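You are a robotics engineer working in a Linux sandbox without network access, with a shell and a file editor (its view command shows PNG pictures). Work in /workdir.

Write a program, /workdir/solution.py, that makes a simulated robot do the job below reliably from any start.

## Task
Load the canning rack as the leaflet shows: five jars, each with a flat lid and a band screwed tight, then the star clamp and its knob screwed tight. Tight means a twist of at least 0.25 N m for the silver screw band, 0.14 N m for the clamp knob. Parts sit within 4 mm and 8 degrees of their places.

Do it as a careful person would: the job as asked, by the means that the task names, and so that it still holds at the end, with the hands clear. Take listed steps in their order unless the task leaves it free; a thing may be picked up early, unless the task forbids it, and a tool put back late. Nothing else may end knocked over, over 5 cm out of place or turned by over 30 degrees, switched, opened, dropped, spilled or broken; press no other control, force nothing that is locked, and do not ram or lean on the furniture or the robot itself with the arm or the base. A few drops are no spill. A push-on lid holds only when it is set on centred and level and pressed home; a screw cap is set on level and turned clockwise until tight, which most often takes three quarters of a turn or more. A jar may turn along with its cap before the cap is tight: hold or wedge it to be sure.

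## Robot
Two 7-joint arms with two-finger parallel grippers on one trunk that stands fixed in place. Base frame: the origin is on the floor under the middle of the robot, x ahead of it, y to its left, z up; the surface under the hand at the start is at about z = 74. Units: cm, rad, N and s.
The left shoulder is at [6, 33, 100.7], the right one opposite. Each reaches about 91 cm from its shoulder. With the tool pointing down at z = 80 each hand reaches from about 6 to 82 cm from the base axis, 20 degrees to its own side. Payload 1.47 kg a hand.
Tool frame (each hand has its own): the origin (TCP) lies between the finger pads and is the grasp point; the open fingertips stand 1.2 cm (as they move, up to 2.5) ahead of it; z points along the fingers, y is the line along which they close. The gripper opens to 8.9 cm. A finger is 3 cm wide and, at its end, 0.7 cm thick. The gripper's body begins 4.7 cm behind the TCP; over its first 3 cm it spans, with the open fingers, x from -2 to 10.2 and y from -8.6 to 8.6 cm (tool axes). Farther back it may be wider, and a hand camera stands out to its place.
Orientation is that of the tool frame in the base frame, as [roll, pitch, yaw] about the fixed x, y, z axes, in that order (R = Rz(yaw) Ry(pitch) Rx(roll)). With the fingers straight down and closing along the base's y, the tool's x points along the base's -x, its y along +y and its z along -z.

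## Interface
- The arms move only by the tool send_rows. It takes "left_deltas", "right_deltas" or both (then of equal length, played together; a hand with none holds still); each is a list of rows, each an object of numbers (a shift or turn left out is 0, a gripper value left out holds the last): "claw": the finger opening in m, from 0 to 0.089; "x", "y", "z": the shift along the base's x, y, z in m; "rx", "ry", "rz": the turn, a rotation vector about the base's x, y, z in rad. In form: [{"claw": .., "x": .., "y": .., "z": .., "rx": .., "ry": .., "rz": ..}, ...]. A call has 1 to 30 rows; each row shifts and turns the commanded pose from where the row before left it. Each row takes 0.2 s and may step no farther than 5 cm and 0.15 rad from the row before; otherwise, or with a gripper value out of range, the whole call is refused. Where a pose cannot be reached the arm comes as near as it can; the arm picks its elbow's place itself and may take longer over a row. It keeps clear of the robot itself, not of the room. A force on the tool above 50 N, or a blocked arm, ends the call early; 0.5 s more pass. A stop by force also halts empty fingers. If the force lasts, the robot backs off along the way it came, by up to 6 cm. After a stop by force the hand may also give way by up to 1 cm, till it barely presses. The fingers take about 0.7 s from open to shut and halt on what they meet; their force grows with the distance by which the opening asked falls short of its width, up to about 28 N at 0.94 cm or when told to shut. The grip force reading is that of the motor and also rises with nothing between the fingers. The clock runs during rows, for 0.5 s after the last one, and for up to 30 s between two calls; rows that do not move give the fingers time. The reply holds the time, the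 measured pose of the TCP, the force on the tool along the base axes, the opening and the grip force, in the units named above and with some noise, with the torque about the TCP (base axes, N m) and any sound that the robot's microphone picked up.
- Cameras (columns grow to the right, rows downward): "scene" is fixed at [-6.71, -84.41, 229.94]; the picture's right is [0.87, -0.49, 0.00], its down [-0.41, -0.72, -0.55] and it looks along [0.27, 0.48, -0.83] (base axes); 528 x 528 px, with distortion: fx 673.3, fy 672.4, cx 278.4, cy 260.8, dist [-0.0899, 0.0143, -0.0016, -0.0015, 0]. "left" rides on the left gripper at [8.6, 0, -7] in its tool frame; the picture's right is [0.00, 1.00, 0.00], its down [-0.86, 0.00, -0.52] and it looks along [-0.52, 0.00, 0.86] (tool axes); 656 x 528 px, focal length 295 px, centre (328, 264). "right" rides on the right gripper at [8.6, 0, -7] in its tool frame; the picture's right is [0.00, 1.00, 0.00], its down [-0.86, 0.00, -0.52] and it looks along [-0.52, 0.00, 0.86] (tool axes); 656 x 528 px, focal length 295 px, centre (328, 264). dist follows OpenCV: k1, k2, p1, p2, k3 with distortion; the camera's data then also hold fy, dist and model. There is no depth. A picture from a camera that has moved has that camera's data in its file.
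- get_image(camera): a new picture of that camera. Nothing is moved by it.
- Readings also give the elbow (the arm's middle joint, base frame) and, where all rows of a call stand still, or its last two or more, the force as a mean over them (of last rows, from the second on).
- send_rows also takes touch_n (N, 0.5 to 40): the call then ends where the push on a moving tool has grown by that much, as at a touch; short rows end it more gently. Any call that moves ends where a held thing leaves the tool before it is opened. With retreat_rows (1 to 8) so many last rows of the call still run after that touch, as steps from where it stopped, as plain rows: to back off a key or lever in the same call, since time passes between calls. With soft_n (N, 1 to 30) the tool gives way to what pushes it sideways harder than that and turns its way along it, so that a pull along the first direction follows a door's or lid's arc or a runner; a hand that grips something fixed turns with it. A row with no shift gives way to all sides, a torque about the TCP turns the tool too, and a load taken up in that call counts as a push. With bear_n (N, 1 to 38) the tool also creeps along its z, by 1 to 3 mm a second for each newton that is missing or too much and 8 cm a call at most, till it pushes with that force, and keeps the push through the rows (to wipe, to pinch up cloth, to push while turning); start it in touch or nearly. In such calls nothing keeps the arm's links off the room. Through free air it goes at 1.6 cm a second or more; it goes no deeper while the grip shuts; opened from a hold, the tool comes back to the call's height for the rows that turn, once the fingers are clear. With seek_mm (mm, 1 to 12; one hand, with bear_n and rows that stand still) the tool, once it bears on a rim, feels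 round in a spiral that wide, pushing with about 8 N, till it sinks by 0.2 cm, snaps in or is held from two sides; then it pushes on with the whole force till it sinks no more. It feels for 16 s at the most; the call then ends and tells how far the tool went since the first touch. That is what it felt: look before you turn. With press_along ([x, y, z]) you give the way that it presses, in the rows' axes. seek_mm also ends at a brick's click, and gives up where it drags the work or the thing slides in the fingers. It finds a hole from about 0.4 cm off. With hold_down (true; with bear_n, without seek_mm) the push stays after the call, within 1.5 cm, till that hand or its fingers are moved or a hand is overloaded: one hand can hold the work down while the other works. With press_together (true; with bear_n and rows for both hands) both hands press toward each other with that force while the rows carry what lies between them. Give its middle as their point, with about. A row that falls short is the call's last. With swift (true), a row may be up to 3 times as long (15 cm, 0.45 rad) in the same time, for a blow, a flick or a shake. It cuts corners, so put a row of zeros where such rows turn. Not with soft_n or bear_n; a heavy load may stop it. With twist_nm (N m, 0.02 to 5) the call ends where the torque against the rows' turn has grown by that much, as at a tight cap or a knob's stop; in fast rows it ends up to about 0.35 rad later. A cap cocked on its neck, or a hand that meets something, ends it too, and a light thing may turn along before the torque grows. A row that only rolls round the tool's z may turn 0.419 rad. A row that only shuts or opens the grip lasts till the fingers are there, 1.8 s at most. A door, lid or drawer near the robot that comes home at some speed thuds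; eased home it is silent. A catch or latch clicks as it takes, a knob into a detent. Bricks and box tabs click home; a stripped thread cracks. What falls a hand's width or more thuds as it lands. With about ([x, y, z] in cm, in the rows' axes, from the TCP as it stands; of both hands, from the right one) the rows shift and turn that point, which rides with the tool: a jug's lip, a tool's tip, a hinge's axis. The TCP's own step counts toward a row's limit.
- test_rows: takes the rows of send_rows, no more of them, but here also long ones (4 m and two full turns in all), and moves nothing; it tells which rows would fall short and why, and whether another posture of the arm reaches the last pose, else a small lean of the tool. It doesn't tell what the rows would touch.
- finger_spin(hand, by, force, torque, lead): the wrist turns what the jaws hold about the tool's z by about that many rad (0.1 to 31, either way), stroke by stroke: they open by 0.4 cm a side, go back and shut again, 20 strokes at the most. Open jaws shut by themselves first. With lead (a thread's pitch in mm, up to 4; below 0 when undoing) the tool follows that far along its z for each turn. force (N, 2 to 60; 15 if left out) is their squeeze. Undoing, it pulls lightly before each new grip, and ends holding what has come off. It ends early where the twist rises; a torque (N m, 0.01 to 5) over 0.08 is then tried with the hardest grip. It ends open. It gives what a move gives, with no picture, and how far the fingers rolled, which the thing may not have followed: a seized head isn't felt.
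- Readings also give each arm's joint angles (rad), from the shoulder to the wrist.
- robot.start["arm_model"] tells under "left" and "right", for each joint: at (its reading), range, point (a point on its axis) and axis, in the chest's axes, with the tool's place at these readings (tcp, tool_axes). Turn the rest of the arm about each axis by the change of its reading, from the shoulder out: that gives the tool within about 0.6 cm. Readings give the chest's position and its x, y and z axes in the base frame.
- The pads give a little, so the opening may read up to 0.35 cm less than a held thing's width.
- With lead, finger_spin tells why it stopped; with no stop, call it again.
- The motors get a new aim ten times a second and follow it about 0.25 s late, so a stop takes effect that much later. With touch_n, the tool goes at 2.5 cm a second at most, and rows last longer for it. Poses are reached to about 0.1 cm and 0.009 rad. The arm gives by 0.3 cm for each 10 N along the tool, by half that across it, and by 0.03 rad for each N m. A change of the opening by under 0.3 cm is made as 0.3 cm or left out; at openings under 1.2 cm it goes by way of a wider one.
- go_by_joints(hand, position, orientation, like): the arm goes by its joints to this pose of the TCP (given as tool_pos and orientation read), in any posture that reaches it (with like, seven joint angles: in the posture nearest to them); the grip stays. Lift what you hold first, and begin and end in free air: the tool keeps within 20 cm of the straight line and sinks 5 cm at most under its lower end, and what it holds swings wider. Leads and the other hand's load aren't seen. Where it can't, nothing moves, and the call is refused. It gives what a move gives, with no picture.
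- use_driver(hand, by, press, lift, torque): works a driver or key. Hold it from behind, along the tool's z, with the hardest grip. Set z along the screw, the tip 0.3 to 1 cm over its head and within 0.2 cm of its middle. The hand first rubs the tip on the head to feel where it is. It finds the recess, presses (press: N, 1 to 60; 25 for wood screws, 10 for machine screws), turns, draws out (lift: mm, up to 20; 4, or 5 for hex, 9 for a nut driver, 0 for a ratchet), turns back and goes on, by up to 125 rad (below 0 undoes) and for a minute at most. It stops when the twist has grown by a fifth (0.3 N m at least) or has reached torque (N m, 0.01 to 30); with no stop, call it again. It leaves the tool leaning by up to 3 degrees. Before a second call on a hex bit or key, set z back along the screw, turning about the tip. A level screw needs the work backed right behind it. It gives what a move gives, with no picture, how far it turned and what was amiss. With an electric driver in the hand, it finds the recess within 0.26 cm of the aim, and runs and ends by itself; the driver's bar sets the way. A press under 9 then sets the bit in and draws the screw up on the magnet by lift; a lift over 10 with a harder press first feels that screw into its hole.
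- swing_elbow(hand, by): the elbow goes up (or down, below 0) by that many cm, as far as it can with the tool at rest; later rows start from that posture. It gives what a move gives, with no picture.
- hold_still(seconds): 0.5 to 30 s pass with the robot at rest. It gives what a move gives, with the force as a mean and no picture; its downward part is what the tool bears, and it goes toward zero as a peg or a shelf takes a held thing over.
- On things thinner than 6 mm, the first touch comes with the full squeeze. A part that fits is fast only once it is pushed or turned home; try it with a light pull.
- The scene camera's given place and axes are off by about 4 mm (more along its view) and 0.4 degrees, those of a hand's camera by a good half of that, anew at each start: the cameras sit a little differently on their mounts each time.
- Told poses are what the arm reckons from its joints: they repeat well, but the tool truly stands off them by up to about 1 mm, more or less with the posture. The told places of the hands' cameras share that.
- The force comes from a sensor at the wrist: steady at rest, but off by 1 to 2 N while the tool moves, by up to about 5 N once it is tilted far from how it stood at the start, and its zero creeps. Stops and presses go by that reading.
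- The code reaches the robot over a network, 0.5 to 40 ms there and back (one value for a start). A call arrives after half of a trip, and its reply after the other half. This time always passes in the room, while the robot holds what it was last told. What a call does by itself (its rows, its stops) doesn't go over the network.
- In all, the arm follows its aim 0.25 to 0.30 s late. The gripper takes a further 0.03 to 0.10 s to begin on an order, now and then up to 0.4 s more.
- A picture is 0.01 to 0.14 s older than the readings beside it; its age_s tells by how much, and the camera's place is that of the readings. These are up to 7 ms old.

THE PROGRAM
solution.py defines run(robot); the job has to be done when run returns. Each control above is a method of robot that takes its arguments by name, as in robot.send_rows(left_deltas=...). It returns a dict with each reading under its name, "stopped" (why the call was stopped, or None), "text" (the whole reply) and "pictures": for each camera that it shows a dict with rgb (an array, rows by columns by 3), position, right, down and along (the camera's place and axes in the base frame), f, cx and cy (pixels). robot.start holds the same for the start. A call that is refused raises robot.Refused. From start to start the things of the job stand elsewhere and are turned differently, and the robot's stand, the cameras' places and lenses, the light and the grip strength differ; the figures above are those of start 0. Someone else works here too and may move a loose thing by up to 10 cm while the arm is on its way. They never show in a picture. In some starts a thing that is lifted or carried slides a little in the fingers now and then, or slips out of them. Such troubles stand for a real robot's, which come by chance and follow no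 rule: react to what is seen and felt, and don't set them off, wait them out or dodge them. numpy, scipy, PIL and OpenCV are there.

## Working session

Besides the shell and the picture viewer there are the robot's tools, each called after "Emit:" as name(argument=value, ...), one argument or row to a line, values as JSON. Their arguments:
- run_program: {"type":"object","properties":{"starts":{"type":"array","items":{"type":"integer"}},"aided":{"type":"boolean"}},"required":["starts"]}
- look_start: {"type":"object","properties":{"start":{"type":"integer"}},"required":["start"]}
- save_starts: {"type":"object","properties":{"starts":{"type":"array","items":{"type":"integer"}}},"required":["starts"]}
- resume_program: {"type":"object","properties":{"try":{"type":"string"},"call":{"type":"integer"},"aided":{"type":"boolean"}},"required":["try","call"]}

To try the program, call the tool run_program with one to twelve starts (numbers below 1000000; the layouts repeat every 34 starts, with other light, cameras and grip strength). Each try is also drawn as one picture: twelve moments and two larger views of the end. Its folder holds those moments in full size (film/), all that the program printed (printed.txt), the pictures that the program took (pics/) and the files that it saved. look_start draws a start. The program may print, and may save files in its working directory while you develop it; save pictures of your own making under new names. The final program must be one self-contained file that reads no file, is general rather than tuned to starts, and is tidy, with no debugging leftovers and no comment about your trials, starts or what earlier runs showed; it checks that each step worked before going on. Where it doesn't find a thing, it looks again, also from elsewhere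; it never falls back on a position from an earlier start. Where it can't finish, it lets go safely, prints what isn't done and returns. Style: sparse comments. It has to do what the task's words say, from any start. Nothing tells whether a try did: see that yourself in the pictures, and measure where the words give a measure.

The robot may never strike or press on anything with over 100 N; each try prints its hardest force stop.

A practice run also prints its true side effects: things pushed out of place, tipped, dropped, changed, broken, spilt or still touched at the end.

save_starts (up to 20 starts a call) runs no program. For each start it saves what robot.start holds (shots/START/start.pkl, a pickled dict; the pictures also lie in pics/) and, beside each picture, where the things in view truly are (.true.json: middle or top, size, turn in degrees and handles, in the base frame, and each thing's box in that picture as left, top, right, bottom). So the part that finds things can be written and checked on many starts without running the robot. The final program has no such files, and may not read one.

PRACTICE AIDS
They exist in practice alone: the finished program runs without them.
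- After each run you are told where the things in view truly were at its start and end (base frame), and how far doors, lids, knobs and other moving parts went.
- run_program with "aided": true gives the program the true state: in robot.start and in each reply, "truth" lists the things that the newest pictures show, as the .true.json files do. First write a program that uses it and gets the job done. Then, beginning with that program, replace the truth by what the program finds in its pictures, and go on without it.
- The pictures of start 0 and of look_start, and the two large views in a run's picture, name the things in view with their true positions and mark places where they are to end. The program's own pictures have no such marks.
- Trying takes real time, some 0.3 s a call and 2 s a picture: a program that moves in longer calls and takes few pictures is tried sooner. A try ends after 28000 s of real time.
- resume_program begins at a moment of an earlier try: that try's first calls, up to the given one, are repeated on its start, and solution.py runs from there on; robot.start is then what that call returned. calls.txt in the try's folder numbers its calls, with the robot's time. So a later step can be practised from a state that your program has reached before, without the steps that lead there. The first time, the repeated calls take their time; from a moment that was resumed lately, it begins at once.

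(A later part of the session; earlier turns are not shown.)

```bash
cd /workdir; cat src/d_job.py
```

```text
CLEAR = 87.5  # height above everything on the table
PARKS = {"left": (35.0, 52.0, 103.0), "right": (35.0, -50.0, 103.0)}
SURVEYS = (
    {"left": ((46, 52), (63, 50), (63, 16), (46, 14)), "right": ((46, -28), (63, -26))},
    {"left": ((36, 62), (56, 66), (66, 34), (36, 30)), "right": ((36, -8), (60, -6), (66, -40), (40, -46))},
)
LEANS = np.arange(0, 0.76, 0.05)
FLAT = np.pi / 7  # angle between the band's flats
PITCH = 0.4


class Job:
    def __init__(self, robot):
        self.robot = robot
        readings = dict(robot.start)
        self.arms = [Arm(robot, side, readings) for side in ("left", "right")]
        self.rack = None
        self.leaflet = np.zeros((0, 3))
        self.loose = []
        self.stands = []
        self.stacks = [[] for _ in range(6)]  # what is on each of the five holes and on the post

    # Room and reach

    def station(self, index):
        if self.stacks[index]:
            return self.stacks[index][-1].pos
        return self.rack.pos + (7.5 * heading(self.rack.yaw + index * FIFTH) if index < 5 else 0)

    def clearance(self, points, around):
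        """Least room between points and all that does not stand right at around."""
        parts = self.loose + sum(self.stacks, [])
        posts = [(*p.pos[:2], p.kind.radius, p.pos[2] + p.kind.height) for p in parts]
        posts.append((*self.rack.pos[:2], 0.8, 85.2))
        posts = [post for post in posts if apart(post, around) > 1.5]
        posts.append((*self.rack.pos[:2], RACK.radius, TABLE + RACK.height))
        posts = np.array(posts)
        beside = np.linalg.norm(points[:, None, :2] - posts[:, :2], axis=2) - posts[:, 2]
        room = np.maximum(beside, points[:, 2:] - posts[:, 3]).min()
        if len(self.leaflet):
            sheet = self.leaflet + (points[:, None, 2:] - TABLE) * [0.55, 0, 1]
            away = points[:, None] - sheet
            room = min(room, np.maximum(abs(away[..., 1]) - 1, -away[..., 0]).min() - 0.5)
        return room

    def yaws(self, arm, kind, pos, lean):
        """Yaws at which the arm can take or leave a part at pos, best first."""
        rated = []
        for turn in np.arange(-2.0, 2.01, 0.1):
            yaw = arm.bearing(pos) + turn
            pose = grip_pose(kind, pos, yaw, lean)
            top = self.cruise(kind, lean)
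            if all(map(arm.reaches, (pose, level(pose, top), view_pose(pos, top, yaw, lean)))):
                room = self.clearance(hand_points(pose, kind.width + 1.4), pos)
                if room > 0.3:
                    rated.append((min(room, 1.5) - 0.4 * abs(turn), yaw))
        return [yaw for _, yaw in sorted(rated, reverse=True)]

    @staticmethod
    def cruise(kind, lean):
        """TCP height at which the hand and a part in it pass over everything."""
        return grip_pose(kind, CLEAR * UP, 0.0, lean)[0][2]

    def travel(self, arm, pose):
        """Rise, cross over and come down to a pose, with the other arm out of the way."""
        for other in self.arms:
            if other is not arm:
                self.park(other)
        self.cross(arm, pose)

    def cross(self, arm, pose):
        top = self.cruise(arm.held.kind if arm.held else BAND, max(arm.lean, pose[2]))
        arm.move(level(arm.pose, max(top, arm.pos[2])), level(pose, max(top, pose[0][2])), pose)

    def park(self, arm):
        home = np.array(PARKS[arm.side])
        if np.linalg.norm(arm.pos - home) > 1:
            self.cross(arm, (home, arm.bearing(home), 0.0))

    def view(self, arm, target, height, turn=0.0, slant=0.17):
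        """A picture of the target from above, leaning no more than reach requires."""
        for lean in LEANS:
            pose = view_pose(target, height, arm.bearing(target) + turn, lean, slant)
            if arm.reaches(pose):
                self.travel(arm, pose)
                return arm.look()
        raise Trouble(f"the {arm.side} camera cannot get over {target[:2].round()}")

    # Finding things

    def survey(self):
        """Look the table over and list the rack and all parts that are not on it yet."""
        self.robot.tag = "survey"  # dev
        views = []
        for stops in SURVEYS:
            for arm in self.arms:
                for x, y in stops[arm.side]:
                    self.travel(arm, (np.array([x, y, 104.0]), 0.0, 0.3))
                    views.append(arm.look())
            middle = np.array([58.0, 12.0, TABLE])
            if not any(self.stacks):
                self.rack = next(iter(spot(views, RACK, middle, 45, 0.7)), None)
            if self.rack is None:
                continue
            self.leaflet = find_leaflet(views, self.rack)
            self.loose, missing = [], []
            for kind, count in ((JAR, 5), (LID, 5), (BAND, 5), (STAR, 1), (KNOB, 1)):
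                count -= sum(part.kind is kind for part in sum(self.stacks, []))
                found = [part for part in spot(views, kind, at(middle, kind.rests[0]), 62)
                         if apart(part.pos, self.rack.pos) > RACK.radius]
                self.loose += found[:count]
                missing += [kind.name] * (count - len(found))
            if not missing:
                return
        if self.rack is None:
            raise Trouble("the rack was not found")
        print("Not found:", ", ".join(missing))

    def calibrate(self, arm):
        """Work out how the camera sits on the hand, from views of a band."""
        self.robot.tag = "cal"  # dev
        bands = [part for part in self.loose if part.kind is BAND]
        for band in sorted(bands, key=lambda part: abs(apart(part.pos, arm.shoulder) - 48)):
            views, fits = [], []
            for height, turn, slant in ((90, -1.5, 0.17), (99, -1.5, 0.17), (90, -1.3, 0.6),
                                        (90, 1.3, 0.6), (99, 1.5, 0.17), (90, 1.5, 0.17)):
                pose = view_pose(band.pos + BAND.height * UP, height, arm.bearing(band.pos) + turn, 0.0, slant)
                if arm.reaches(pose) and self.clearance(hand_points(pose, 8.9), band.pos) > 1:
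                    self.travel(arm, pose)
                    views.append(arm.look())
                    fits.append(measure(views[-1], band, 0.9))
            good = [k for k, found in enumerate(fits) if found.support > 0.7]
            if len(good) >= 5:
                mount, error = calibrate([views[k] for k in good], [fits[k].edges for k in good], band.pos + BAND.height * UP, 1.99)
                print("mount", arm.side, mount.round(4), error)  # dev
                if error < 0.05:
                    arm.mount, arm.calibrated = mount, True
                    return
        raise Trouble(f"the {arm.side} camera could not be calibrated")

    def measure_rack(self, view):
        """Refresh the rack's place and turn from a picture of it; tells whether that worked."""
        rim = measure(view, self.rack, 1.0)
        if rim.support < 0.5:
            return False
        self.rack.pos = rim.pos
        empty = np.repeat([not stack for stack in self.stacks[:5]], len(HOLES) // 5)
        guesses = [self.rack.yaw] if any(self.stacks) else np.arange(7) * FIFTH / 7
        holes = max((fit(view, "colour", HOLES[empty], rim.pos, yaw, 0.1, 0.1) for yaw in guesses), key=lambda f: f.support)
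        print("  holes", (holes.pos - rim.pos).round(2), "yaw %.3f sup %.2f" % (holes.yaw, holes.support))  # dev
        if holes.support > 0.4 and (empty.mean() > 0.5 or abs(holes.yaw - self.rack.yaw) > 0.03):
            self.rack.yaw = holes.yaw
        return holes.support > 0.4

    def inspect(self, arm, part, yaw, lean):
        """Measure a loose part from above, following it if it has been moved."""
        kind = part.kind
        self.robot.tag = "inspect " + kind.name  # dev
        for turn, rise in ((0, 0), (0, 0), (0.3, 6), (-0.3, 12), (0, 0)):
            target = part.pos + kind.height * UP
            pose = view_pose(target, self.cruise(BAND, lean) + rise, yaw + turn, lean, 0.3 if kind is STAR else 0.17)
            if not arm.reaches(pose):
                continue
            self.travel(arm, pose)
            view = arm.look()
            others = [p for p in self.loose + sum(self.stacks, []) if p is not part and p.kind is kind]
            seen = [p for p in spot([view], kind, part.pos, 13) if all(apart(p.pos, o.pos) > 2.5 for o in others)]
            for guess in sorted(seen, key=lambda p: apart(p.pos, part.pos)):
                found = measure(view, guess)
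                if found.support > 0.5:
                    moved = apart(found.pos, part.pos)
                    part.pos, part.yaw = found.pos, found.yaw
                    if moved < 2:
                        return
                    raise Trouble(f"the {kind.name} has been moved")
        self.loose.remove(part)
        raise Trouble(f"the {kind.name} is gone from its place")

    # Handling

    def pick(self, arm, part, lean):
        kind = part.kind
        yaw = self.yaws(arm, kind, part.pos, lean)[0]
        arm.jaws(kind.width + 1.4)
        self.inspect(arm, part, yaw, lean)
        pose = grip_pose(kind, part.pos, yaw, lean)
        self.robot.tag = "hover " + kind.name  # dev
        self.travel(arm, lifted(pose, kind.height - kind.tips + 1.0))
        found = measure(arm.look(), part)
        if found.support < 0.3 or apart(found.pos, part.pos) > 0.45:
            raise Trouble(f"the {kind.name} is no longer under the hand")
        if arm.feel(pose, 4.0) and arm.pos[2] - pose[0][2] > 0.3:
            raise Trouble(f"the fingers met something above the {kind.name}")
        arm.jaws(0)
        if abs(arm.gap - kind.width) > 0.45:
            arm.jaws(kind.width + 1.4)
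            raise Trouble(f"the {kind.name} was not gripped")
        arm.held, arm.offset = part, arm.axes.T @ (part.pos - arm.pos)
        arm.twist = part.yaw - arm.yaw
        self.robot.tag = "gripped " + kind.name; measure(arm.look(), part)  # dev
        self.loose.remove(part)
        arm.move(lifted(arm.pose, 2.0), step=0.7)

    def holding_pose(self, arm, pos, yaw, lean):
        return pos - frame(yaw, lean) @ arm.offset, yaw, lean

    def check_hold(self, arm, view):
        part = arm.held
        part.pos, part.yaw = arm.pos + arm.axes @ arm.offset, arm.yaw + arm.twist
        measure(view, part)

    def lower(self, arm, pos, yaw, lean, gap=0.8, touch=3.0):
        """Set the held part down at pos; returns how far above that it met something."""
        pose = self.holding_pose(arm, pos, yaw, lean)
        self.travel(arm, lifted(pose, gap))
        self.robot.tag = "above " + arm.held.kind.name; arm.look()  # dev
        arm.feel(lifted(pose, -0.5), touch, 0.15)
        arm.held.pos = arm.pos + arm.axes @ arm.offset
        print("lower", arm.held.kind.name, (arm.held.pos - pos).round(2), arm.force)  # dev
        return arm.held.pos[2] - pos[2]

    def release(self, arm):
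        part, arm.held = arm.held, None
        arm.jaws(part.kind.width + 1.0)
        arm.move(lifted(arm.pose, part.kind.height), step=1.5)
        return part

    def plan(self, part, goal):
        """The arm and the lean that take the part straight to the goal, if there are any."""
        for lean in LEANS[LEANS < part.kind.max_lean + 0.01]:
            for arm in self.arms:
                if self.yaws(arm, part.kind, part.pos, lean) and self.yaws(arm, part.kind, goal, lean):
                    return arm, lean
        return None

    def hand_over(self, part, goal):
        """Move a part to a free spot on the table from where it can be taken to the goal."""
        kind = part.kind
        corners = np.array([p[:2] for p in self.stands], np.float32)
        table = cv2.convexHull(corners)
        spots = []
        for x in np.arange(30.0, 86, 2):
            for y in np.arange(-40.0, 60, 2):
                room = min(apart((x, y), p) - 9 for p in self.furniture)
                room = min(room, *(apart((x, y), p.pos) - p.kind.radius for p in self.loose + [self.rack] if p is not part))
                if room > kind.radius + 2.5 and cv2.pointPolygonTest(table, (x, y), False) >= 0:
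                    spots.append((min(room, 9) - 0.05 * apart((x, y), part.pos), x, y))
        for lean in LEANS:
            for arm in self.arms:
                if not self.yaws(arm, kind, part.pos, lean):
                    continue
                for _, x, y in sorted(spots, reverse=True):
                    pos = np.array([x, y, TABLE])
                    if not self.arms[0].reaches((at(pos, 90), 0.0, 0.0)):
                        continue
                    yaws = self.yaws(arm, kind, pos, lean)
                    if yaws and self.plan(Part(kind, pos), goal):
                        self.pick(arm, part, lean)
                        self.lower(arm, pos, yaws[0], lean)
                        self.loose.append(self.release(arm))
                        part.pos[2] = TABLE
                        return
        raise Trouble(f"the {kind.name} is out of reach")

    def fetch(self, kind, index):
        """Pick up a part for a station; returns the arm that holds it and its lean."""
        goal = at(self.station(index), kind.seat)
        parts = sorted((p for p in self.loose if p.kind is kind), key=lambda p: apart(p.pos, goal))
        if not parts:
            self.survey()
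            raise Trouble(f"no {kind.name} was in sight")
        plans = [(plan, part) for part in parts for plan in [self.plan(part, goal)] if plan]
        if not plans:
            self.hand_over(parts[0], goal)
            return self.fetch(kind, index)
        (arm, lean), part = min(plans, key=lambda item: item[0][1])
        self.pick(arm, part, lean)
        return arm, lean

    def aim(self, arm, index, lean):
        """With a part in the hand, measure the station; returns its place and the yaw to use."""
        kind = arm.held.kind
        self.robot.tag = "aim " + kind.name  # dev
        yaw = self.yaws(arm, kind, at(self.station(index), kind.seat), lean)[0]
        if kind is LID:
            self.travel(arm, view_pose(at(self.station(index), 82.0), self.cruise(kind, lean), yaw, lean))
            view = arm.look()
            spot([view], JAR, self.station(index), 1)  # dev
        elif kind is BAND:
            below = self.stacks[index][-1]
            self.travel(arm, view_pose(at(below.pos, 82.0), self.cruise(kind, lean), yaw, lean))
            view = arm.look()
            found = measure(view, below)
            if found.support < 0.5:
                raise Trouble(f"the {below.kind.name} is not where it was left")
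            below.pos = found.pos
        else:
            view = self.view_rack(arm, lean)
            if kind is JAR:
                self.measure_rack(view)
            else:
                self.rack.pos = measure(view, self.rack).pos
        self.check_hold(arm, view)
        return at(self.station(index), kind.seat), yaw

    def view_rack(self, arm, lean=0.0):
        self.travel(arm, view_pose(at(self.rack.pos, 77.1), 94.0, arm.bearing(self.rack.pos), lean, 0.26))
        return arm.look()

    def confirm(self, arm, part, index):
        """Look whether the part sits on its station, and note it there."""
        self.robot.tag = "confirm " + part.kind.name  # dev
        self.travel(arm, view_pose(part.pos + part.kind.height * UP, self.cruise(BAND, arm.lean) + 1, arm.yaw, arm.lean))
        view = arm.look()
        if part.kind is JAR:
            spot([view], JAR, part.pos, 1)  # dev
        else:
            part.pos = measure(view, part).pos
        self.stacks[index].append(part)

    # The steps

    def load_jar(self, index):
        arm, lean = self.fetch(JAR, index)
        goal, yaw = self.aim(arm, index, lean)
        self.lower(arm, goal, yaw, lean, 3.4, 7.0)
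        arm.held.pos[2] = JAR.seat
        self.confirm(arm, self.release(arm), index)

    def load_lid(self, index):
        arm, lean = self.fetch(LID, index)
        goal, yaw = self.aim(arm, index, lean)
        self.lower(arm, goal, yaw, lean, touch=2.0)
        arm.held.pos[2] = LID.seat
        self.confirm(arm, self.release(arm), index)

    def load_band(self, index):
        arm, lean = self.fetch(BAND, index)
        goal, yaw = self.aim(arm, index, lean)
        self.lower(arm, goal, yaw, lean, 1.6)
        band = arm.held
        self.run_down(arm, band, lean, 80.73)
        self.tighten_band(arm, band, lean)
        self.confirm(arm, self.release(arm), index)

    def sweep(self, arm, part, lean):
        """The range of yaw over which the hand can turn a part."""
        middle = arm.bearing(part.pos)
        free = [turn for turn in np.arange(0.1, 1.41, 0.1)
                if all(arm.reaches(grip_pose(part.kind, part.pos, middle + s * turn, lean)) for s in (-1, 1))]
        return middle - max(free, default=0.1), middle + max(free, default=0.1)

    def arc(self, part, start, end, lean, pitch=0.0, step=0.12):
        turns = np.linspace(0, end - start, int(abs(end - start) / step) + 2)
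        return [grip_pose(part.kind, part.pos + turn / (2 * np.pi) * pitch * UP, start + turn, lean) for turn in turns]

    def regrip(self, arm, part, yaw, lean):
        """Open, turn to yaw round the part and close again; returns the free force and torque."""
        arm.jaws(part.kind.width + 0.9)
        arm.move(*self.arc(part, arm.yaw, yaw, lean))
        zero = arm.force, arm.torque
        arm.jaws(0)
        return zero

    def run_down(self, arm, part, lean, lowest):
        low, high = self.sweep(arm, part, lean)
        for _ in range(int(16 / (high - low)) + 1):
            free, _ = self.regrip(arm, part, high, lean)
            arm.load(free + 6 * UP, 1)
            poses = self.arc(part, high, low, lean, PITCH)
            stopped = arm.send(arm.path(poses[1:], start=poses[0]), twist_nm=0.08)
            print("stroke", arm.pos, round(arm.yaw - high, 2), arm.force, arm.torque, stopped)  # dev
            arm.load(free, 2)
            part.pos[2] = max(lowest, (arm.pos + arm.axes @ arm.offset)[2])
            if stopped:
                return
        raise Trouble(f"the {part.kind.name} does not run up against a stop")

    def tighten_band(self, arm, band, lean):
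        low, high = self.sweep(arm, band, lean)
        radial = np.arctan2(*(band.pos - self.rack.pos)[1::-1])
        for attempt in range(4):
            middle = (low + high) / 2
            wanted = np.clip(middle + wrap(radial + np.pi / 2 - middle, np.pi) + 0.15, low + 0.5, high - FLAT)
            probes = []
            for yaw in wanted + np.arange(3) * FLAT / 3:
                self.regrip(arm, band, yaw, lean)
                probes.append((arm.gap - 5.5) * np.exp(2j * np.pi * (yaw - wanted) / FLAT))
            yaw = wanted + np.angle(-sum(probes)) / (2 * np.pi) % 1 * FLAT
            free, idle = self.regrip(arm, band, yaw, lean)
            print("flats", np.abs(probes).round(2), arm.gap)  # dev
            side = frame(yaw)[:, 1]
            side = side * np.sign(np.cross(band.pos - self.rack.pos, side)[2] or 1)
            best = 0.0
            for step in range(10):
                arm.load(free + 8.5 * UP - 10 * side, 3 if step == 0 else 1)
                poses = self.arc(band, yaw, yaw - 0.04, lean)
                arm.send(arm.path(poses[1:], start=poses[0]))
                yaw -= 0.04
                twist = (arm.torque - idle + np.cross(arm.pos - band.pos, arm.force - free) / 100)[2]
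                print("  twist %.2f" % twist, (arm.force - free).round(1), arm.gap, arm.pos[2])  # dev
                best = max(best, twist)
                if best > 0.31:
                    break
            arm.load(free)
            if best > 0.31:
                return
        raise Trouble("the band could not be tightened")

    def load_star(self, index):
        arm, lean = self.fetch(STAR, 5)
        goal, yaw = self.aim(arm, 5, lean)
        yaw += wrap(self.rack.yaw - arm.twist - yaw, FIFTH)
        if self.lower(arm, goal, yaw, lean, 3.6, 4.0) > 0.5:
            arm.send([{}] * 5, bear_n=6, seek_mm=2, press_along=[0, 0, -1])
            print("seek", arm.pos + arm.axes @ arm.offset - goal)  # dev
        arm.held.pos[2] = STAR.seat
        self.confirm(arm, self.release(arm), 5)

    def load_knob(self, index):
        arm, lean = self.fetch(KNOB, 5)
        goal, yaw = self.aim(arm, 5, lean)
        self.lower(arm, goal - 0.5 * UP, yaw, lean, 1.7)
        knob = arm.held
        self.run_down(arm, knob, lean, 83.85)
        self.confirm(arm, self.release(arm), 5)

    def recover(self):
        for arm in self.arms:
            if arm.held and abs(arm.gap - arm.held.kind.width) > 0.5:
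                arm.held = None
                self.park(arm)
                self.survey()
            elif arm.held:
                raise RuntimeError("holding")

    def run(self):
        for arm in self.arms:
            self.park(arm)
        self.survey()
        self.stands = [part.pos.copy() for part in self.loose + [self.rack]]
        self.furniture = [part.pos.copy() for part in self.loose if part.kind in (LID, STAR)]
        for arm in self.arms[::-1]:
            self.calibrate(arm)
        self.robot.tag = "rack"  # dev
        self.measure_rack(self.view_rack(self.arms[0]))
        far_first = sorted(range(5), key=lambda k: -self.station(k)[0])
        steps = [(step, index) for step in (self.load_jar, self.load_lid, self.load_band) for index in far_first]
        for step, index in steps + [(self.load_star, 5), (self.load_knob, 5)]:
            for _ in range(4):
                print("==", step.__name__, index)  # dev
                try:
                    step(index)
                    break
                except Trouble as trouble:
                    print("Trying again:", trouble)
                    self.recover()
            else:
                return


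def run(robot):
    robot = Logged(robot)  # dev
    Job(robot).run()
```

```bash
cd /workdir; cat dev/log.py dev/lib.py dev/data.py dev/crop.py dev/lg.sh dev/slips.py; ls runs; nproc; free -g
```

```text
# ---- dev overlay
import pickle, sys, time
class Logged:
    def __init__(s, robot):
        s._r=robot; s.start=robot.start; s.Refused=robot.Refused; s.n=0; s.last=robot.start; s.f=open('log.txt','a',buffering=1); s.truth=robot.start.get('truth'); s.tag=''
    def note(s,*a):
        _print(*a,file=s.f)
    def get_image(s,camera):
        r=s._r.get_image(camera=camera); s.n+=1
        if r.get('truth'): s.truth=r['truth']
        p=dict(r['pictures'][camera]); p['rgb']=cv2.imencode('.png',p['rgb'])[1]
        pickle.dump({'pic':p,'cam':camera,'tag':s.tag,'truth':r.get('truth'),'last':{k:v for k,v in s.last.items() if k not in('pictures','truth','text','arm_model')}},open('v%04d.pkl'%s.n,'wb'))
        s.note(s.n,'PIC',camera,s.tag)
        return r
    def __getattr__(s,name):
        fn=getattr(s._r,name)
        def call(**k):
            r=fn(**k)
            if name=='test_rows': return r
            s.n+=1; s.last=r
            if r.get('truth'): s.truth=r['truth']
            h=k.get('hand') or ('left' if 'left_deltas' in k else 'right')
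            o={a:b for a,b in k.items() if 'deltas' not in a}
            ex=[t for t in r['text'].split('\n') if not t.startswith(('left_','right_','time','chest','right joints','left joints'))]
            s.note(s.n,h[0],'t%.0f'%r['time'],'n%d'%len(k.get(h+'_deltas',[])),o or '','p',r[h+'_tool_pos'],'o',r[h+'_orientation'],'F',r[h+'_contact_force'],'Tz',r[h+'_wrist_torque'][2],'g',r[h+'_finger_gap'],r[h+'_finger_force'],'j7',r[h+'_joint angles'][6],' | '.join(ex)[:230])
            if r.get('truth') and r[h+'_finger_force']>8 and r[h+'_finger_gap']>2:
                t=min(r['truth'],key=lambda t:np.linalg.norm(np.subtract(t['centre'],r[h+'_tool_pos']))+(0.7 if 'jar' in t['name'] and r[h+'_finger_gap']<5.65 else 0))
                s.note('      held',t['name'].split()[-1],(Rotation.from_euler('xyz',r[h+'_orientation']).as_matrix().T@np.subtract(t['centre'],r[h+'_tool_pos'])).round(2),'tilt',t['tilt'],'yaw',t['yaw'],t['centre'])
            return r
        return call
_print=print
def print(*a):
    LOG.append(0)
    with open('log.txt','a') as f: _print(*a,file=f)
    if not str(a[0]).startswith(('  ','==','stroke','lower','flats','mount','seek')): _print(*a)
LOG=[]
np.set_printoptions(precision=3,suppress=True,linewidth=200)
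_run=run
def run(robot):
    import traceback
    try: _run(robot)
    except Exception as e:
        print('EXC',repr(e)[:300],[(f.name,f.lineno) for f in traceback.extract_tb(e.__traceback__)][2:])
import sys; sys.path.insert(0,'/workdir/dev')
from data import *; from geo import top,side,plane
for f in ('a_head','b_view','b2_find','c_arm'): exec(open('/workdir/src/%s.py'%f).read())
np.set_printoptions(precision=3,suppress=True,linewidth=200)
def mk(d,mount=np.zeros(6)): return View(d['pic'],mount,d['last'][d['cam']+'_finger_gap'])
def tr(d,n): return [t for t in d['truth'] if n in t['name']]
def near(d,n,p=None):
    p=d['pic']['position'] if p is None else p
    return min(tr(d,n),key=lambda t:apart(t['centre'],p))
import pickle,glob,cv2,numpy as np,sys
sys.path.insert(0,'/workdir/dev')
from mont import mont
def load(f):
    d=pickle.load(open(f,'rb'))
    if d['pic']['rgb'].ndim<3: d['pic']['rgb']=cv2.imdecode(d['pic']['rgb'],1)
    d['file']=f
    return d
def every(run,tag=None,cam=None):
    out=[]
    for f in sorted(glob.glob(run+'/v*.pkl')):
        d=pickle.load(open(f,'rb'))
        if (tag is None or str(d['tag']).startswith(tag)) and (cam is None or d['cam']==cam): out.append(load(f))
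    return out
if __name__=='__main__':
    run=sys.argv[1]; ims=[load('%s/v%04d.pkl'%(run,int(n)))['pic']['rgb'] for n in sys.argv[4:]]
    mont(ims,'dev/v.png',int(sys.argv[2]),float(sys.argv[3]))
from lib import *
def mounts(run):
    import re
    M={}
    for l in open(run+'/log.txt'):
        if l.startswith('mount'): M[l.split()[1]]=np.array([float(x) for x in re.search(r'\[(.*)\]',l).group(1).split()])
    return M
def rect(v,c,h,s,grid=1):
    p=dict(v.picture); p['position']=v.eye; p['right'],p['down'],p['along']=v.axes.T
    return top(p,c,h,s,grid)
#!/bin/bash
# run from-pattern nlines
grep -A${3:-60} -m1 -- "$2" runs/$1/log.txt | grep -v "  spot" | sed -E "s/ o \[[^]]*, ([^],]*)\]/ y\1/; s/; the commanded pose now.*//; s/stopped in row/ST/; s/the force on the tool changed by as much as was asked/touch/; s/ j7 [-0-9.]*//; s/ +/ /g" | cut -c1-${4:-170}
import sys,re,numpy as np
for R in sys.argv[1:]:
    cur=None; n=0; out=[]
    for l in open(R+'/log.txt'):
        m=re.match(r'(\d+) [lr] t',l)
        if m: n=int(m.group(1)); g=float(re.search(r' g (\S+) (\S+)',l).group(2)); 
        if m and g<8: cur=None
        if 'left the tool' in l: out.append('LEFT@%d'%n)
        m=re.match(r'\s+held (\w+) \[(.*?)\] tilt (\S+)',l)
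        if m:
            v=np.array([float(x) for x in m.group(2).split()]+[float(m.group(3))/30])
            if np.linalg.norm(v[:2])>1.5 : continue
            if cur is not None and cur[0]==m.group(1) and abs(v-cur[1]).max()>0.22: out.append('%s@%d%s'%(cur[0],n,(v-cur[1]).round(2)))
            cur=(m.group(1),v)
    print(R,' '.join(out)[:900])
002_start1
004_start0
005_start0
006_start0
007_start0
008_start0
009_start0
010_start0
011_start0
012_start0
013_start0
014_start101
014_start102
014_start103
014_start104
014_start105
015_start0
016_start0
018_start3
018_start42
019_start3
020_start3
021_start0
021_start22
021_start3
021_start9
2
               total        used        free      shared  buff/cache   available
Mem:               3           0           3           0           0           3
Swap:              0           0           0
```

```bash
cd /workdir; cat dev/geo.py dev/mont.py dev/layouts.py; ls runs/021_start22 | head -20; ls runs/021_start22 | wc -l; du -sh runs; df -h .; cat shots/0/pics/000_scene.true.json | head -c 3000
```

```text
import pickle,numpy as np,cv2,sys
from PIL import Image
sys.path.insert(0,'dev')
from mont import mont
def L(f): return pickle.load(open(f,'rb'))['pic']
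def proj(p,P):
    P=np.asarray(P,float)-p['position']
    c=P@p['along'];a=P@p['right']/c;b=P@p['down']/c
    if 'dist' in p:
        k1,k2,p1,p2,k3=p['dist'];r=a*a+b*b;g=1+k1*r+k2*r*r
        a,b=a*g+2*p1*a*b+p2*(r+2*a*a),b*g+p1*(r+2*b*b)+2*p2*a*b
    return np.stack([a*p['f']+p['cx'],b*p.get('fy',p['f'])+p['cy']],-1)
def plane(p,o,u,v,hw,hh,s,grid=1):
    a=(np.arange(int(2*hw*s))+.5)/s-hw; b=hh-(np.arange(int(2*hh*s))+.5)/s
    P=np.array(o,float)+a[None,:,None]*np.array(u,float)+b[:,None,None]*np.array(v,float)
    q=proj(p,P).astype('f4')
    im=cv2.remap(p['rgb'],q[...,0],q[...,1],cv2.INTER_CUBIC)
    if grid:
        ov=im.copy()
        for k in np.arange(-30,30,grid):
            c=(0,255,0) if k else (255,255,0)
            cv2.line(ov,(int((k+hw)*s),0),(int((k+hw)*s),9999),c,1); cv2.line(ov,(0,int((hh-k)*s)),(9999,int((hh-k)*s)),c,1)
        im=cv2.addWeighted(im,.7,ov,.3,0)
    return im
def top(p,o,h,s,grid=1): return plane(p,o,[0,-1,0],[1,0,0],h,h,s,grid)
def side(p,o,hw,hh,s,grid=1): return plane(p,o,[0,-1,0],[0,0,1],hw,hh,s,grid)
import sys,pickle,numpy as np,cv2
from PIL import Image
def load(f):
    if f.endswith('.pkl'): return pickle.load(open(f,'rb'))['pic']['rgb']
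    return np.array(Image.open(f).convert('RGB'))
def mont(ims,out,cols=2,scale=1):
    h=max(i.shape[0] for i in ims);w=max(i.shape[1] for i in ims)
    ims=[np.pad(i,((0,h-i.shape[0]),(0,w-i.shape[1]),(0,0))) for i in ims]
    while len(ims)%cols: ims.append(ims[0]*0)
    m=np.vstack([np.hstack(ims[r:r+cols]) for r in range(0,len(ims),cols)])
    if scale!=1: m=cv2.resize(m,None,fx=scale,fy=scale,interpolation=cv2.INTER_CUBIC if scale>1 else cv2.INTER_AREA)
    Image.fromarray(m).save(out)
if __name__=='__main__':
    mont([load(f) for f in sys.argv[4:]],sys.argv[1],int(sys.argv[2]),float(sys.argv[3]))
import json,pickle,numpy as np,cv2
from PIL import Image
def truth(s):
    out=[]
    for c in ['scene','left','right']:
        for t in json.load(open(f'shots/{s}/pics/000_{c}.true.json'))['things']:
            if not any(o['name']==t['name'] and o['centre']==t['centre'] for o in out): out.append(t)
    return out
if __name__=='__main__':
  names={}
  for s in range(34):
    T=truth(s); d=pickle.load(open(f'shots/{s}/start.pkl','rb'))
    print(s, 'cam',d['pictures']['scene']['position'],d['pictures']['scene']['f'], d['left_tool_pos'], d['right_tool_pos'])
    for n in sorted(set(t['name'] for t in T)):
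        names.setdefault(n,[]).extend([t for t in T if t['name']==n])
  for n,l in names.items():
    c=np.array([t['centre'] for t in l]); print(n,len(l),c.min(0),c.max(0),set(tuple(t['size']) for t in l), set(k for t in l for k in t))
  for k in range(3):
    ims=[pickle.load(open(f'shots/{s}/start.pkl','rb'))['pictures']['scene']['rgb'] for s in range(12*k,min(34,12*k+12))]
    ims=[cv2.resize(i,(440,440),interpolation=cv2.INTER_AREA) for i in ims]
    while len(ims)<12: ims.append(ims[0]*0)
    Image.fromarray(np.vstack([np.hstack(ims[4*r:4*r+4]) for r in range(3)])).save(f'dev/scenes{k}.png')
calls.txt
film
film.png
log.txt
pics
printed.txt
solution.py
v0006.pkl
v0008.pkl
v0010.pkl
v0012.pkl
v0015.pkl
v0017.pkl
v0020.pkl
v0022.pkl
v0024.pkl
v0026.pkl
v0029.pkl
v0031.pkl
v0033.pkl
135
728M	runs
Filesystem      Size  Used Avail Use% Mounted on
/dev/vda        252G  2.4G   79G   3% /
{"time_s": 0.0, "things": [{"name": "round canning rack", "centre": [52.4, 8.0, 79.6], "size": [22.0, 22.0, 11.2], "yaw": -91.0, "tilt": 0, "foot_top_z": [74.0, 85.2], "box": [263, 211, 328, 280]}, {"name": "open strawberry jam jar", "centre": [44.1, 34.3, 77.6], "size": [5.8, 5.8, 7.2], "yaw": -109.0, "tilt": 0, "foot_top_z": [74.0, 81.2], "box": [223, 175, 243, 204]}, {"name": "flat gold lid", "centre": [60.3, -11.8, 76.0], "size": [4.8, 4.8, 0.5], "yaw": -83.0, "tilt": 0, "foot_top_z": [75.8, 76.3], "box": [358, 277, 375, 292]}, {"name": "open strawberry jam jar", "centre": [35.1, 16.6, 77.6], "size": [5.8, 5.8, 7.2], "yaw": 43.0, "tilt": 0, "foot_top_z": [74.0, 81.2], "box": [223, 231, 245, 260]}, {"name": "flat gold lid", "centre": [61.3, -19.9, 76.0], "size": [4.8, 4.8, 0.5], "yaw": -83.0, "tilt": 0, "foot_top_z": [75.8, 76.3], "box": [377, 298, 395, 314]}, {"name": "open strawberry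 jam jar", "centre": [33.3, 40.4, 77.6], "size": [5.8, 5.8, 7.2], "yaw": -31.0, "tilt": 0, "foot_top_z": [74.0, 81.2], "box": [181, 176, 203, 205]}, {"name": "flat gold lid", "centre": [62.3, -28.1, 76.0], "size": [4.8, 4.8, 0.5], "yaw": -83.0, "tilt": 0, "foot_top_z": [75.8, 76.3], "box": [398, 319, 417, 336]}, {"name": "open strawberry jam jar", "centre": [44.0, 45.1, 77.6], "size": [5.8, 5.8, 7.2], "yaw": 13.0, "tilt": 0, "foot_top_z": [74.0, 81.2], "box": [206, 153, 227, 180]}, {"name": "flat gold lid", "centre": [53.0, -16.8, 76.0], "size": [4.8, 4.8, 0.5], "yaw": -83.0, "tilt": 0, "foot_top_z": [75.8, 76.3], "box": [344, 302, 363, 319]}, {"name": "open strawberry jam jar", "centre": [47.8, 57.0, 77.6], "size": [5.8, 5.8, 7.2], "yaw": 97.0, "tilt": 0, "foot_top_z": [74.0, 81.2], "box": [201, 125, 220, 151]}, {"name": "flat gold lid", "centre": [54.0, -24.9, 76.0], "size": [4.8, 4.8, 0.5], "yaw": -83.0, "tilt": 0, "foot_top_z": [75.8, 76.3], "box": [364, 324, 384, 341]}, {"name": "blue star clamp", "centre": [70.9, 37.2, 77.0], "size": [13.4, 12.7, 1.6], "yaw": -63.0, "tilt": 0, "foot_top_z": [76.2, 77.8], "box": [285, 140, 328, 171]}, {"name": "silver screw band", "centre": [32.9, 7.7, 74.7], "size": [5.6, 5.4, 1.5], "yaw": 11.0, "tilt": 0, "foot_top_z": [74.0, 75.5], "box": [233, 268, 253, 287]}, {"name": "silver screw band", "centre": [33.8, -1.5, 74.7], "size": [5.6, 5.4, 1.5], "yaw": 65.0, "tilt": 0, "foot_top_z": [74.0, 75.5], "box": [251, 292, 272, 312]}, {"name": "silver screw band", "centre": [42.8, -24.4, 74.7], "size": [5.6, 5.4, 1.5], "yaw": 98.0, "tilt": 0, "foot_top_z": [74.0, 75.5], "box": [325, 342, 347, 363]}, {"name": "silver screw band", "centre": [42.1, -38.0, 74.7], "size": [5.6, 5.4, 1.5], "yaw": -27.0, "tilt": 0, "foot_top_z": [74.0, 75.5], "box":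 [351, 386, 374, 409]}]}
```

View /workdir/start0/pics/000_scene.png

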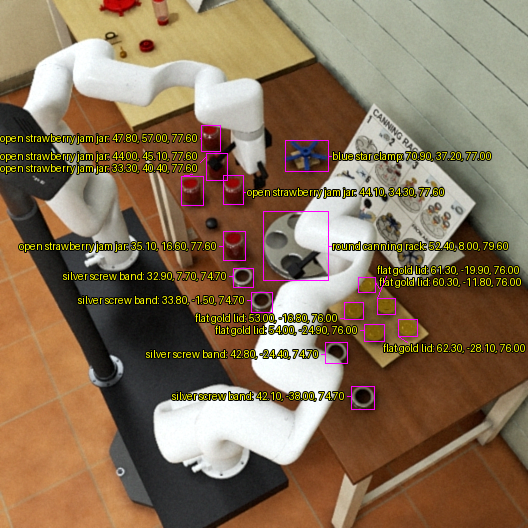

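```bash
cd /workdir; dev/lg.sh 021_start22 "load_star" 120 190
```

```text
== load_star 5
545 l t870 n1 p [34.97, 52.01, 103.0] y0.583 F [-0.1, 0.0, -0.1] Tz 0.0 g 4.48 0.1 
546 r t875 n23 p [35.01, -49.92, 102.96] y-0.531 F [0.0, 0.6, 0.1] Tz 0.0 g 6.44 0.0 
547 l t878 n10 p [56.14, 35.48, 89.95] y0.051 F [-0.1, -0.3, 0.1] Tz 0.0 g 4.48 0.1 
548 PIC left inspect star
 measure star [59.02 35.48 76.2 ] [0.12 0.02] yaw -0.527 sup 0.88 scale 0.088
549 l t879 n5 p [58.96, 35.56, 81.28] y0.051 F [0.3, -0.1, 0.1] Tz -0.01 g 4.48 0.1 
550 PIC left hover star
 measure star [59.18 35.53 76.2 ] [0.15 0.05] yaw -0.530 sup 0.33 scale 0.031
551 l t881 n5 {'touch_n': 4.0} p [59.03, 35.42, 79.2] y0.051 F [0.4, -0.3, -0.1] Tz 0.0 g 4.48 0.1 
552 l t882 n1 p [59.05, 35.41, 79.2] y0.042 F [0.2, -0.3, 0.2] Tz 0.01 g 3.36 27.9 
 held clamp [ 0.36 -0.27 2.2 ] tilt 0 yaw -48.0 [59.4, 35.7, 77.0]
553 PIC left gripped star
 measure star [59.22 35.41 76.2 ] [ 0.2 -0.07] yaw -0.521 sup 0.18 scale 0.026
554 l t884 n4 p [59.02, 35.42, 81.25] y0.042 F [0.0, -0.2, -1.4] Tz 0.01 g 3.36 27.3 
 held clamp [ 0.39 -0.27 2.15] tilt 0 yaw -48.0 [59.4, 35.7, 79.1]
555 l t886 n11 p [54.01, 10.3, 94.01] y-0.438 F [0.2, -0.3, -1.5] Tz 0.0 g 3.36 27.5 
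 held clamp [ 0.41 -0.3 2.21] tilt 0 yaw -76.0 [54.5, 10.4, 91.8]
556 PIC left aim star
 measure rack [56.08 9.42 74. ] [0.01 0.01] yaw 0.991 sup 0.48 scale 0.014
 measure star [54.14 10.27 91.01] [ 0.14 -0.11] yaw -1.006 sup 0.31 scale 0.048
557 l t888 n7 p [56.06, 9.38, 88.87] y-0.953 F [0.1, -0.2, -1.5] Tz -0.01 g 3.36 28.2 
 held clamp [ 0.32 -0.32 2.27] tilt 0 yaw -105.0 [56.5, 9.3, 86.6]
558 PIC left above star
559 l t894 n28 {'touch_n': 4.0} p [56.14, 9.34, 85.24] y-0.953 F [0.3, -0.2, 0.4] Tz 0.01 g 3.36 27.5 ST 27 (left hand): touch
 held clamp [ 0.38 -0.29 2.24] tilt 0 yaw -105.0 [56.6, 9.2, 83.0]
lower star [ 0.09 -0.02 -0.01] [ 0.3 -0.2 0.4]
560 l t895 n1 p [56.14, 9.34, 85.24] y-0.953 F [0.0, -0.2, 0.2] Tz 0.01 g 4.08 0.1 
561 l t896 n3 p [56.12, 9.36, 86.78] y-0.953 F [0.2, -0.3, 0.1] Tz 0.0 g 4.08 0.0 
562 l t898 n5 p [52.61, 14.43, 91.06] y-0.953 F [0.4, 0.1, 0.1] Tz 0.0 g 4.08 0.0 
563 PIC left confirm star
 measure star [56.17 9.41 82.25] [0. 0.] yaw -1.007 sup 0.00 scale 0.000
== load_knob 5
564 l t899 n1 p [52.57, 14.42, 91.05] y-0.953 F [0.4, 0.0, 0.1] Tz 0.0 g 4.56 0.1 
565 l t902 n9 p [29.12, 18.77, 89.95] y-0.553 F [0.1, 0.1, -0.2] Tz 0.0 g 4.56 0.1 
566 PIC left inspect knob
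 measure knob [33.46 15.94 74. ] [ 0.02 -0.01] yaw 0.000 sup 0.96 scale -0.006
567 l t904 n7 p [33.47, 15.94, 80.08] y-0.554 F [0.0, -0.3, 0.0] Tz 0.0 g 4.56 0.0 
568 PIC left hover knob
 measure knob [33.34 15.96 74. ] [-0.12 0.02] yaw 0.000 sup 0.67 scale -0.011
569 l t906 n7 {'touch_n': 4.0} p [33.46, 15.95, 76.84] y-0.553 F [0.1, -0.2, 0.2] Tz 0.0 g 4.56 0.0 
570 l t907 n1 p [33.45, 15.95, 76.83] y-0.553 F [0.1, -0.3, 0.2] Tz 0.0 g 3.4 28.1 
 held band [15.6 -8.73 -4.64] tilt 0 yaw -171.0 [51.3, 15.2, 81.5]
571 PIC left gripped knob
 measure knob [33.28 15.97 74. ] [-0.18 0.04] yaw 0.000 sup 0.29 scale -0.006
572 l t908 n4 p [33.45, 15.95, 78.9] y-0.553 F [0.2, -0.3, -0.2] Tz -0.01 g 3.4 27.7 
 held band [15.59 -8.73 -2.57] tilt 0 yaw -171.0 [51.3, 15.2, 81.5]
573 l t911 n10 p [54.1, 10.41, 93.94] y-0.438 F [0.1, 0.0, -0.1] Tz 0.01 g 3.4 28.0 
 held lid [-4.54 -3.17 12.14] tilt 0 yaw -44.0 [51.3, 15.2, 81.8]
574 PIC left aim knob
 measure rack [56.07 9.43 74. ] [-0.01 0.01] yaw 0.991 sup 0.60 scale 0.019
 measure knob [53.95 10.44 91.11] [-0.14 0.04] yaw 0.115 sup 0.29 scale -0.006
575 l t912 n4 p [56.16, 9.35, 89.0] y-0.438 F [0.1, -0.1, -0.1] Tz 0.01 g 3.4 27.4 
 held clamp [ 0.45 -0.04 6. ] tilt 0 yaw -105.0 [56.6, 9.2, 83.0]
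576 PIC left above knob
577 l t915 n15 {'touch_n': 3.0} p [56.14, 9.38, 87.87] y-0.438 F [0.0, -0.2, -0.1] Tz 0.0 g 3.4 28.4 ST 11 (left hand): touch
 held clamp [ 0.48 -0.02 4.87] tilt 0 yaw -105.0 [56.6, 9.2, 83.0]
lower knob [-0.02 -0.03 0.54] [ 0. -0.2 -0.1]
578 l t916 n1 p [56.14, 9.38, 87.88] y-0.438 F [-0.1, -0.2, 0.1] Tz 0.0 g 4.08 0.0 
579 l t919 n14 p [56.09, 9.41, 87.87] y0.951 F [0.3, -0.1, 0.2] Tz 0.0 g 4.08 0.1 
580 l t920 n1 p [56.1, 9.4, 87.88] y0.951 F [0.4, -0.3, 0.0] Tz 0.0 g 3.36 27.8 
 held clamp [0.14 0.51 4.88] tilt 0 yaw -105.0 [56.6, 9.2, 83.0]
581 l t922 n3 p [56.1, 9.4, 87.88] y0.951 F [-0.1, 0.5, 4.8] Tz -0.02 g 3.36 27.9 
 held clamp [0.13 0.51 4.88] tilt 0 yaw -105.0 [56.6, 9.2, 83.0]
582 l t929 n24 {'twist_nm': 0.08} p [56.1, 9.35, 87.78] y-1.842 F [-2.6, 0.1, 9.1] Tz 0.02 g 3.36 28.2 
 held clamp [ 0.01 -0.5 4.78] tilt 0 yaw -105.0 [56.6, 9.2, 83.0]
stroke [56.1 9.35 87.78] -2.8 [-2.6 0.1 9.1] [0.01 0.15 0.02] None
583 l t930 n3 p [56.1, 9.35, 87.79] y-1.843 F [-0.2, 0.0, 2.2] Tz -0.01 g 3.36 27.9 
 held clamp [ 0.01 -0.5 4.79] tilt 0 yaw -105.0 [56.6, 9.2, 83.0]
584 l t931 n3 p [56.1, 9.35, 87.79] y-1.843 F [0.5, -0.1, 0.1] Tz -0.01 g 3.36 27.8 
 held clamp [ 0.01 -0.5 4.79] tilt 0 yaw -105.0 [56.6, 9.2, 83.0]
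585 l t932 n1 p [56.09, 9.33, 87.9] y-1.843 F [0.4, 0.0, 0.1] Tz 0.0 g 4.08 0.0 
586 l t938 n26 p [56.17, 9.32, 87.77] y0.958 F [0.4, 0.0, 0.0] Tz 0.0 g 4.08 0.1 
587 l t939 n1 p [56.12, 9.36, 87.78] y0.958 F [-2.0, 1.0, 0.3] Tz 0.01 g 3.4 28.0 
 held clamp [0.13 0.48 4.78] tilt 0 yaw -105.0 [56.6, 9.2, 83.0]
588 l t940 n3 p [56.1, 9.35, 87.77] y0.958 F [0.4, -0.5, 6.0] Tz 0.02 g 3.4 28.2 
 held clamp [0.14 0.47 4.77] tilt 0 yaw -105.0 [56.6, 9.2, 83.0]
589 l t945 n24 {'twist_nm': 0.08} p [56.11, 9.37, 87.71] y-1.831 F [-0.8, 0.0, 7.4] Tz 0.03 g 3.4 28.1 
 held clamp [ 0.02 -0.51 4.71] tilt 0 yaw -105.0 [56.6, 9.2, 83.0]
stroke [56.11 9.37 87.71] -2.79 [-0.8 0. 7.4] [0.12 0.23 0.03] None
590 l t946 n3 p [56.11, 9.37, 87.72] y-1.834 F [-0.9, 0.3, 2.2] Tz 0.03 g 3.4 27.7 
 held clamp [ 0.02 -0.51 4.72] tilt 0 yaw -105.0 [56.6, 9.2, 83.0]
591 l t948 n3 p [56.11, 9.37, 87.72] y-1.834 F [0.6, -0.3, 0.3] Tz 0.03 g 3.4 27.6 
 held clamp [ 0.03 -0.51 4.72] tilt 0 yaw -105.0 [56.6, 9.2, 83.0]
592 l t948 n1 p [56.11, 9.37, 87.71] y-1.834 F [0.3, -0.2, -0.1] Tz 0.0 g 4.08 0.0 
593 l t954 n26 p [56.14, 9.34, 87.69] y0.956 F [0.2, -0.2, 0.0] Tz 0.01 g 4.08 0.0 
594 l t955 n1 p [56.11, 9.38, 87.69] y0.956 F [-0.9, 0.4, 0.3] Tz 0.0 g 3.36 28.1 
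 held clamp [0.11 0.5 4.69] tilt 0 yaw -105.0 [56.6, 9.2, 83.0]
595 l t956 n3 p [56.11, 9.37, 87.69] y0.958 F [-0.2, 0.2, 4.1] Tz 0.03 g 3.36 28.0 
 held clamp [0.12 0.49 4.69] tilt 0 yaw -105.0 [56.6, 9.2, 83.0]
596 l t962 n24 {'twist_nm': 0.08} p [56.11, 9.34, 87.63] y-1.838 F [-1.0, -0.1, 7.8] Tz 0.04 g 3.36 28.0 
 held clamp [ 0. -0.51 4.63] tilt 0 yaw -105.0 [56.6, 9.2, 83.0]
stroke [56.11 9.34 87.63] -2.8 [-1. -0.1 7.8] [0.18 0.21 0.04] None
597 l t963 n3 p [56.11, 9.34, 87.63] y-1.838 F [0.3, -0.3, 0.2] Tz 0.04 g 3.36 27.8 
 held clamp [ 0. -0.52 4.63] tilt 0 yaw -105.0 [56.6, 9.2, 83.0]
598 l t964 n1 p [56.1, 9.34, 87.62] y-1.838 F [0.0, -0.3, 0.0] Tz 0.0 g 4.08 0.0 
599 l t970 n26 p [56.13, 9.4, 87.64] y0.958 F [0.0, -0.2, 0.1] Tz 0.0 g 4.08 0.0 
600 l t970 n1 p [56.12, 9.41, 87.65] y0.958 F [-0.2, 0.0, 0.3] Tz 0.0 g 3.36 27.8 
 held clamp [0.09 0.51 4.65] tilt 0 yaw -105.0 [56.6, 9.2, 83.0]
601 l t972 n3 p [56.12, 9.41, 87.65] y0.958 F [-0.2, 0.5, 4.9] Tz -0.01 g 3.36 27.7 
 held clamp [0.09 0.5 4.65] tilt 0 yaw -105.0 [56.6, 9.2, 83.0]
602 l t979 n24 {'twist_nm': 0.08} p [56.09, 9.29, 87.59] y-1.839 F [-3.0, 0.4, 8.4] Tz 0.03 g 3.36 27.7 
 held clamp [-0.05 -0.52 4.59] tilt 0 yaw -105.0 [56.6, 9.2, 83.0]
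stroke [56.09 9.29 87.59] -2.8 [-3. 0.4 8.4] [-0.02 0.02 0.03] None
603 l t980 n3 p [56.09, 9.29, 87.59] y-1.845 F [-0.5, -0.1, 2.6] Tz -0.01 g 3.36 28.0 
 held clamp [-0.05 -0.51 4.59] tilt 0 yaw -105.0 [56.6, 9.2, 83.0]
604 l t981 n3 p [56.09, 9.29, 87.59] y-1.845 F [0.3, -0.5, 0.3] Tz -0.01 g 3.36 27.6 
 held clamp [-0.05 -0.51 4.59] tilt 0 yaw -105.0 [56.6, 9.2, 83.0]
605 l t982 n1 p [56.09, 9.29, 87.59] y-1.845 F [0.1, -0.5, 0.1] Tz 0.0 g 4.08 0.1 
606 l t988 n26 p [56.16, 9.46, 87.64] y0.967 F [0.3, -0.3, 0.1] Tz 0.0 g 4.08 0.1 
607 l t989 n1 p [56.15, 9.46, 87.65] y0.965 F [-0.1, -0.3, 0.2] Tz 0.0 g 3.4 28.0 
 held clamp [0.05 0.51 4.65] tilt 0 yaw -105.0 [56.6, 9.2, 83.0]
608 l t990 n3 p [56.15, 9.46, 87.65] y0.967 F [0.0, 0.3, 4.6] Tz 0.0 g 3.4 28.4 
 held clamp [0.04 0.5 4.65] tilt 0 yaw -105.0 [56.6, 9.2, 83.0]
```

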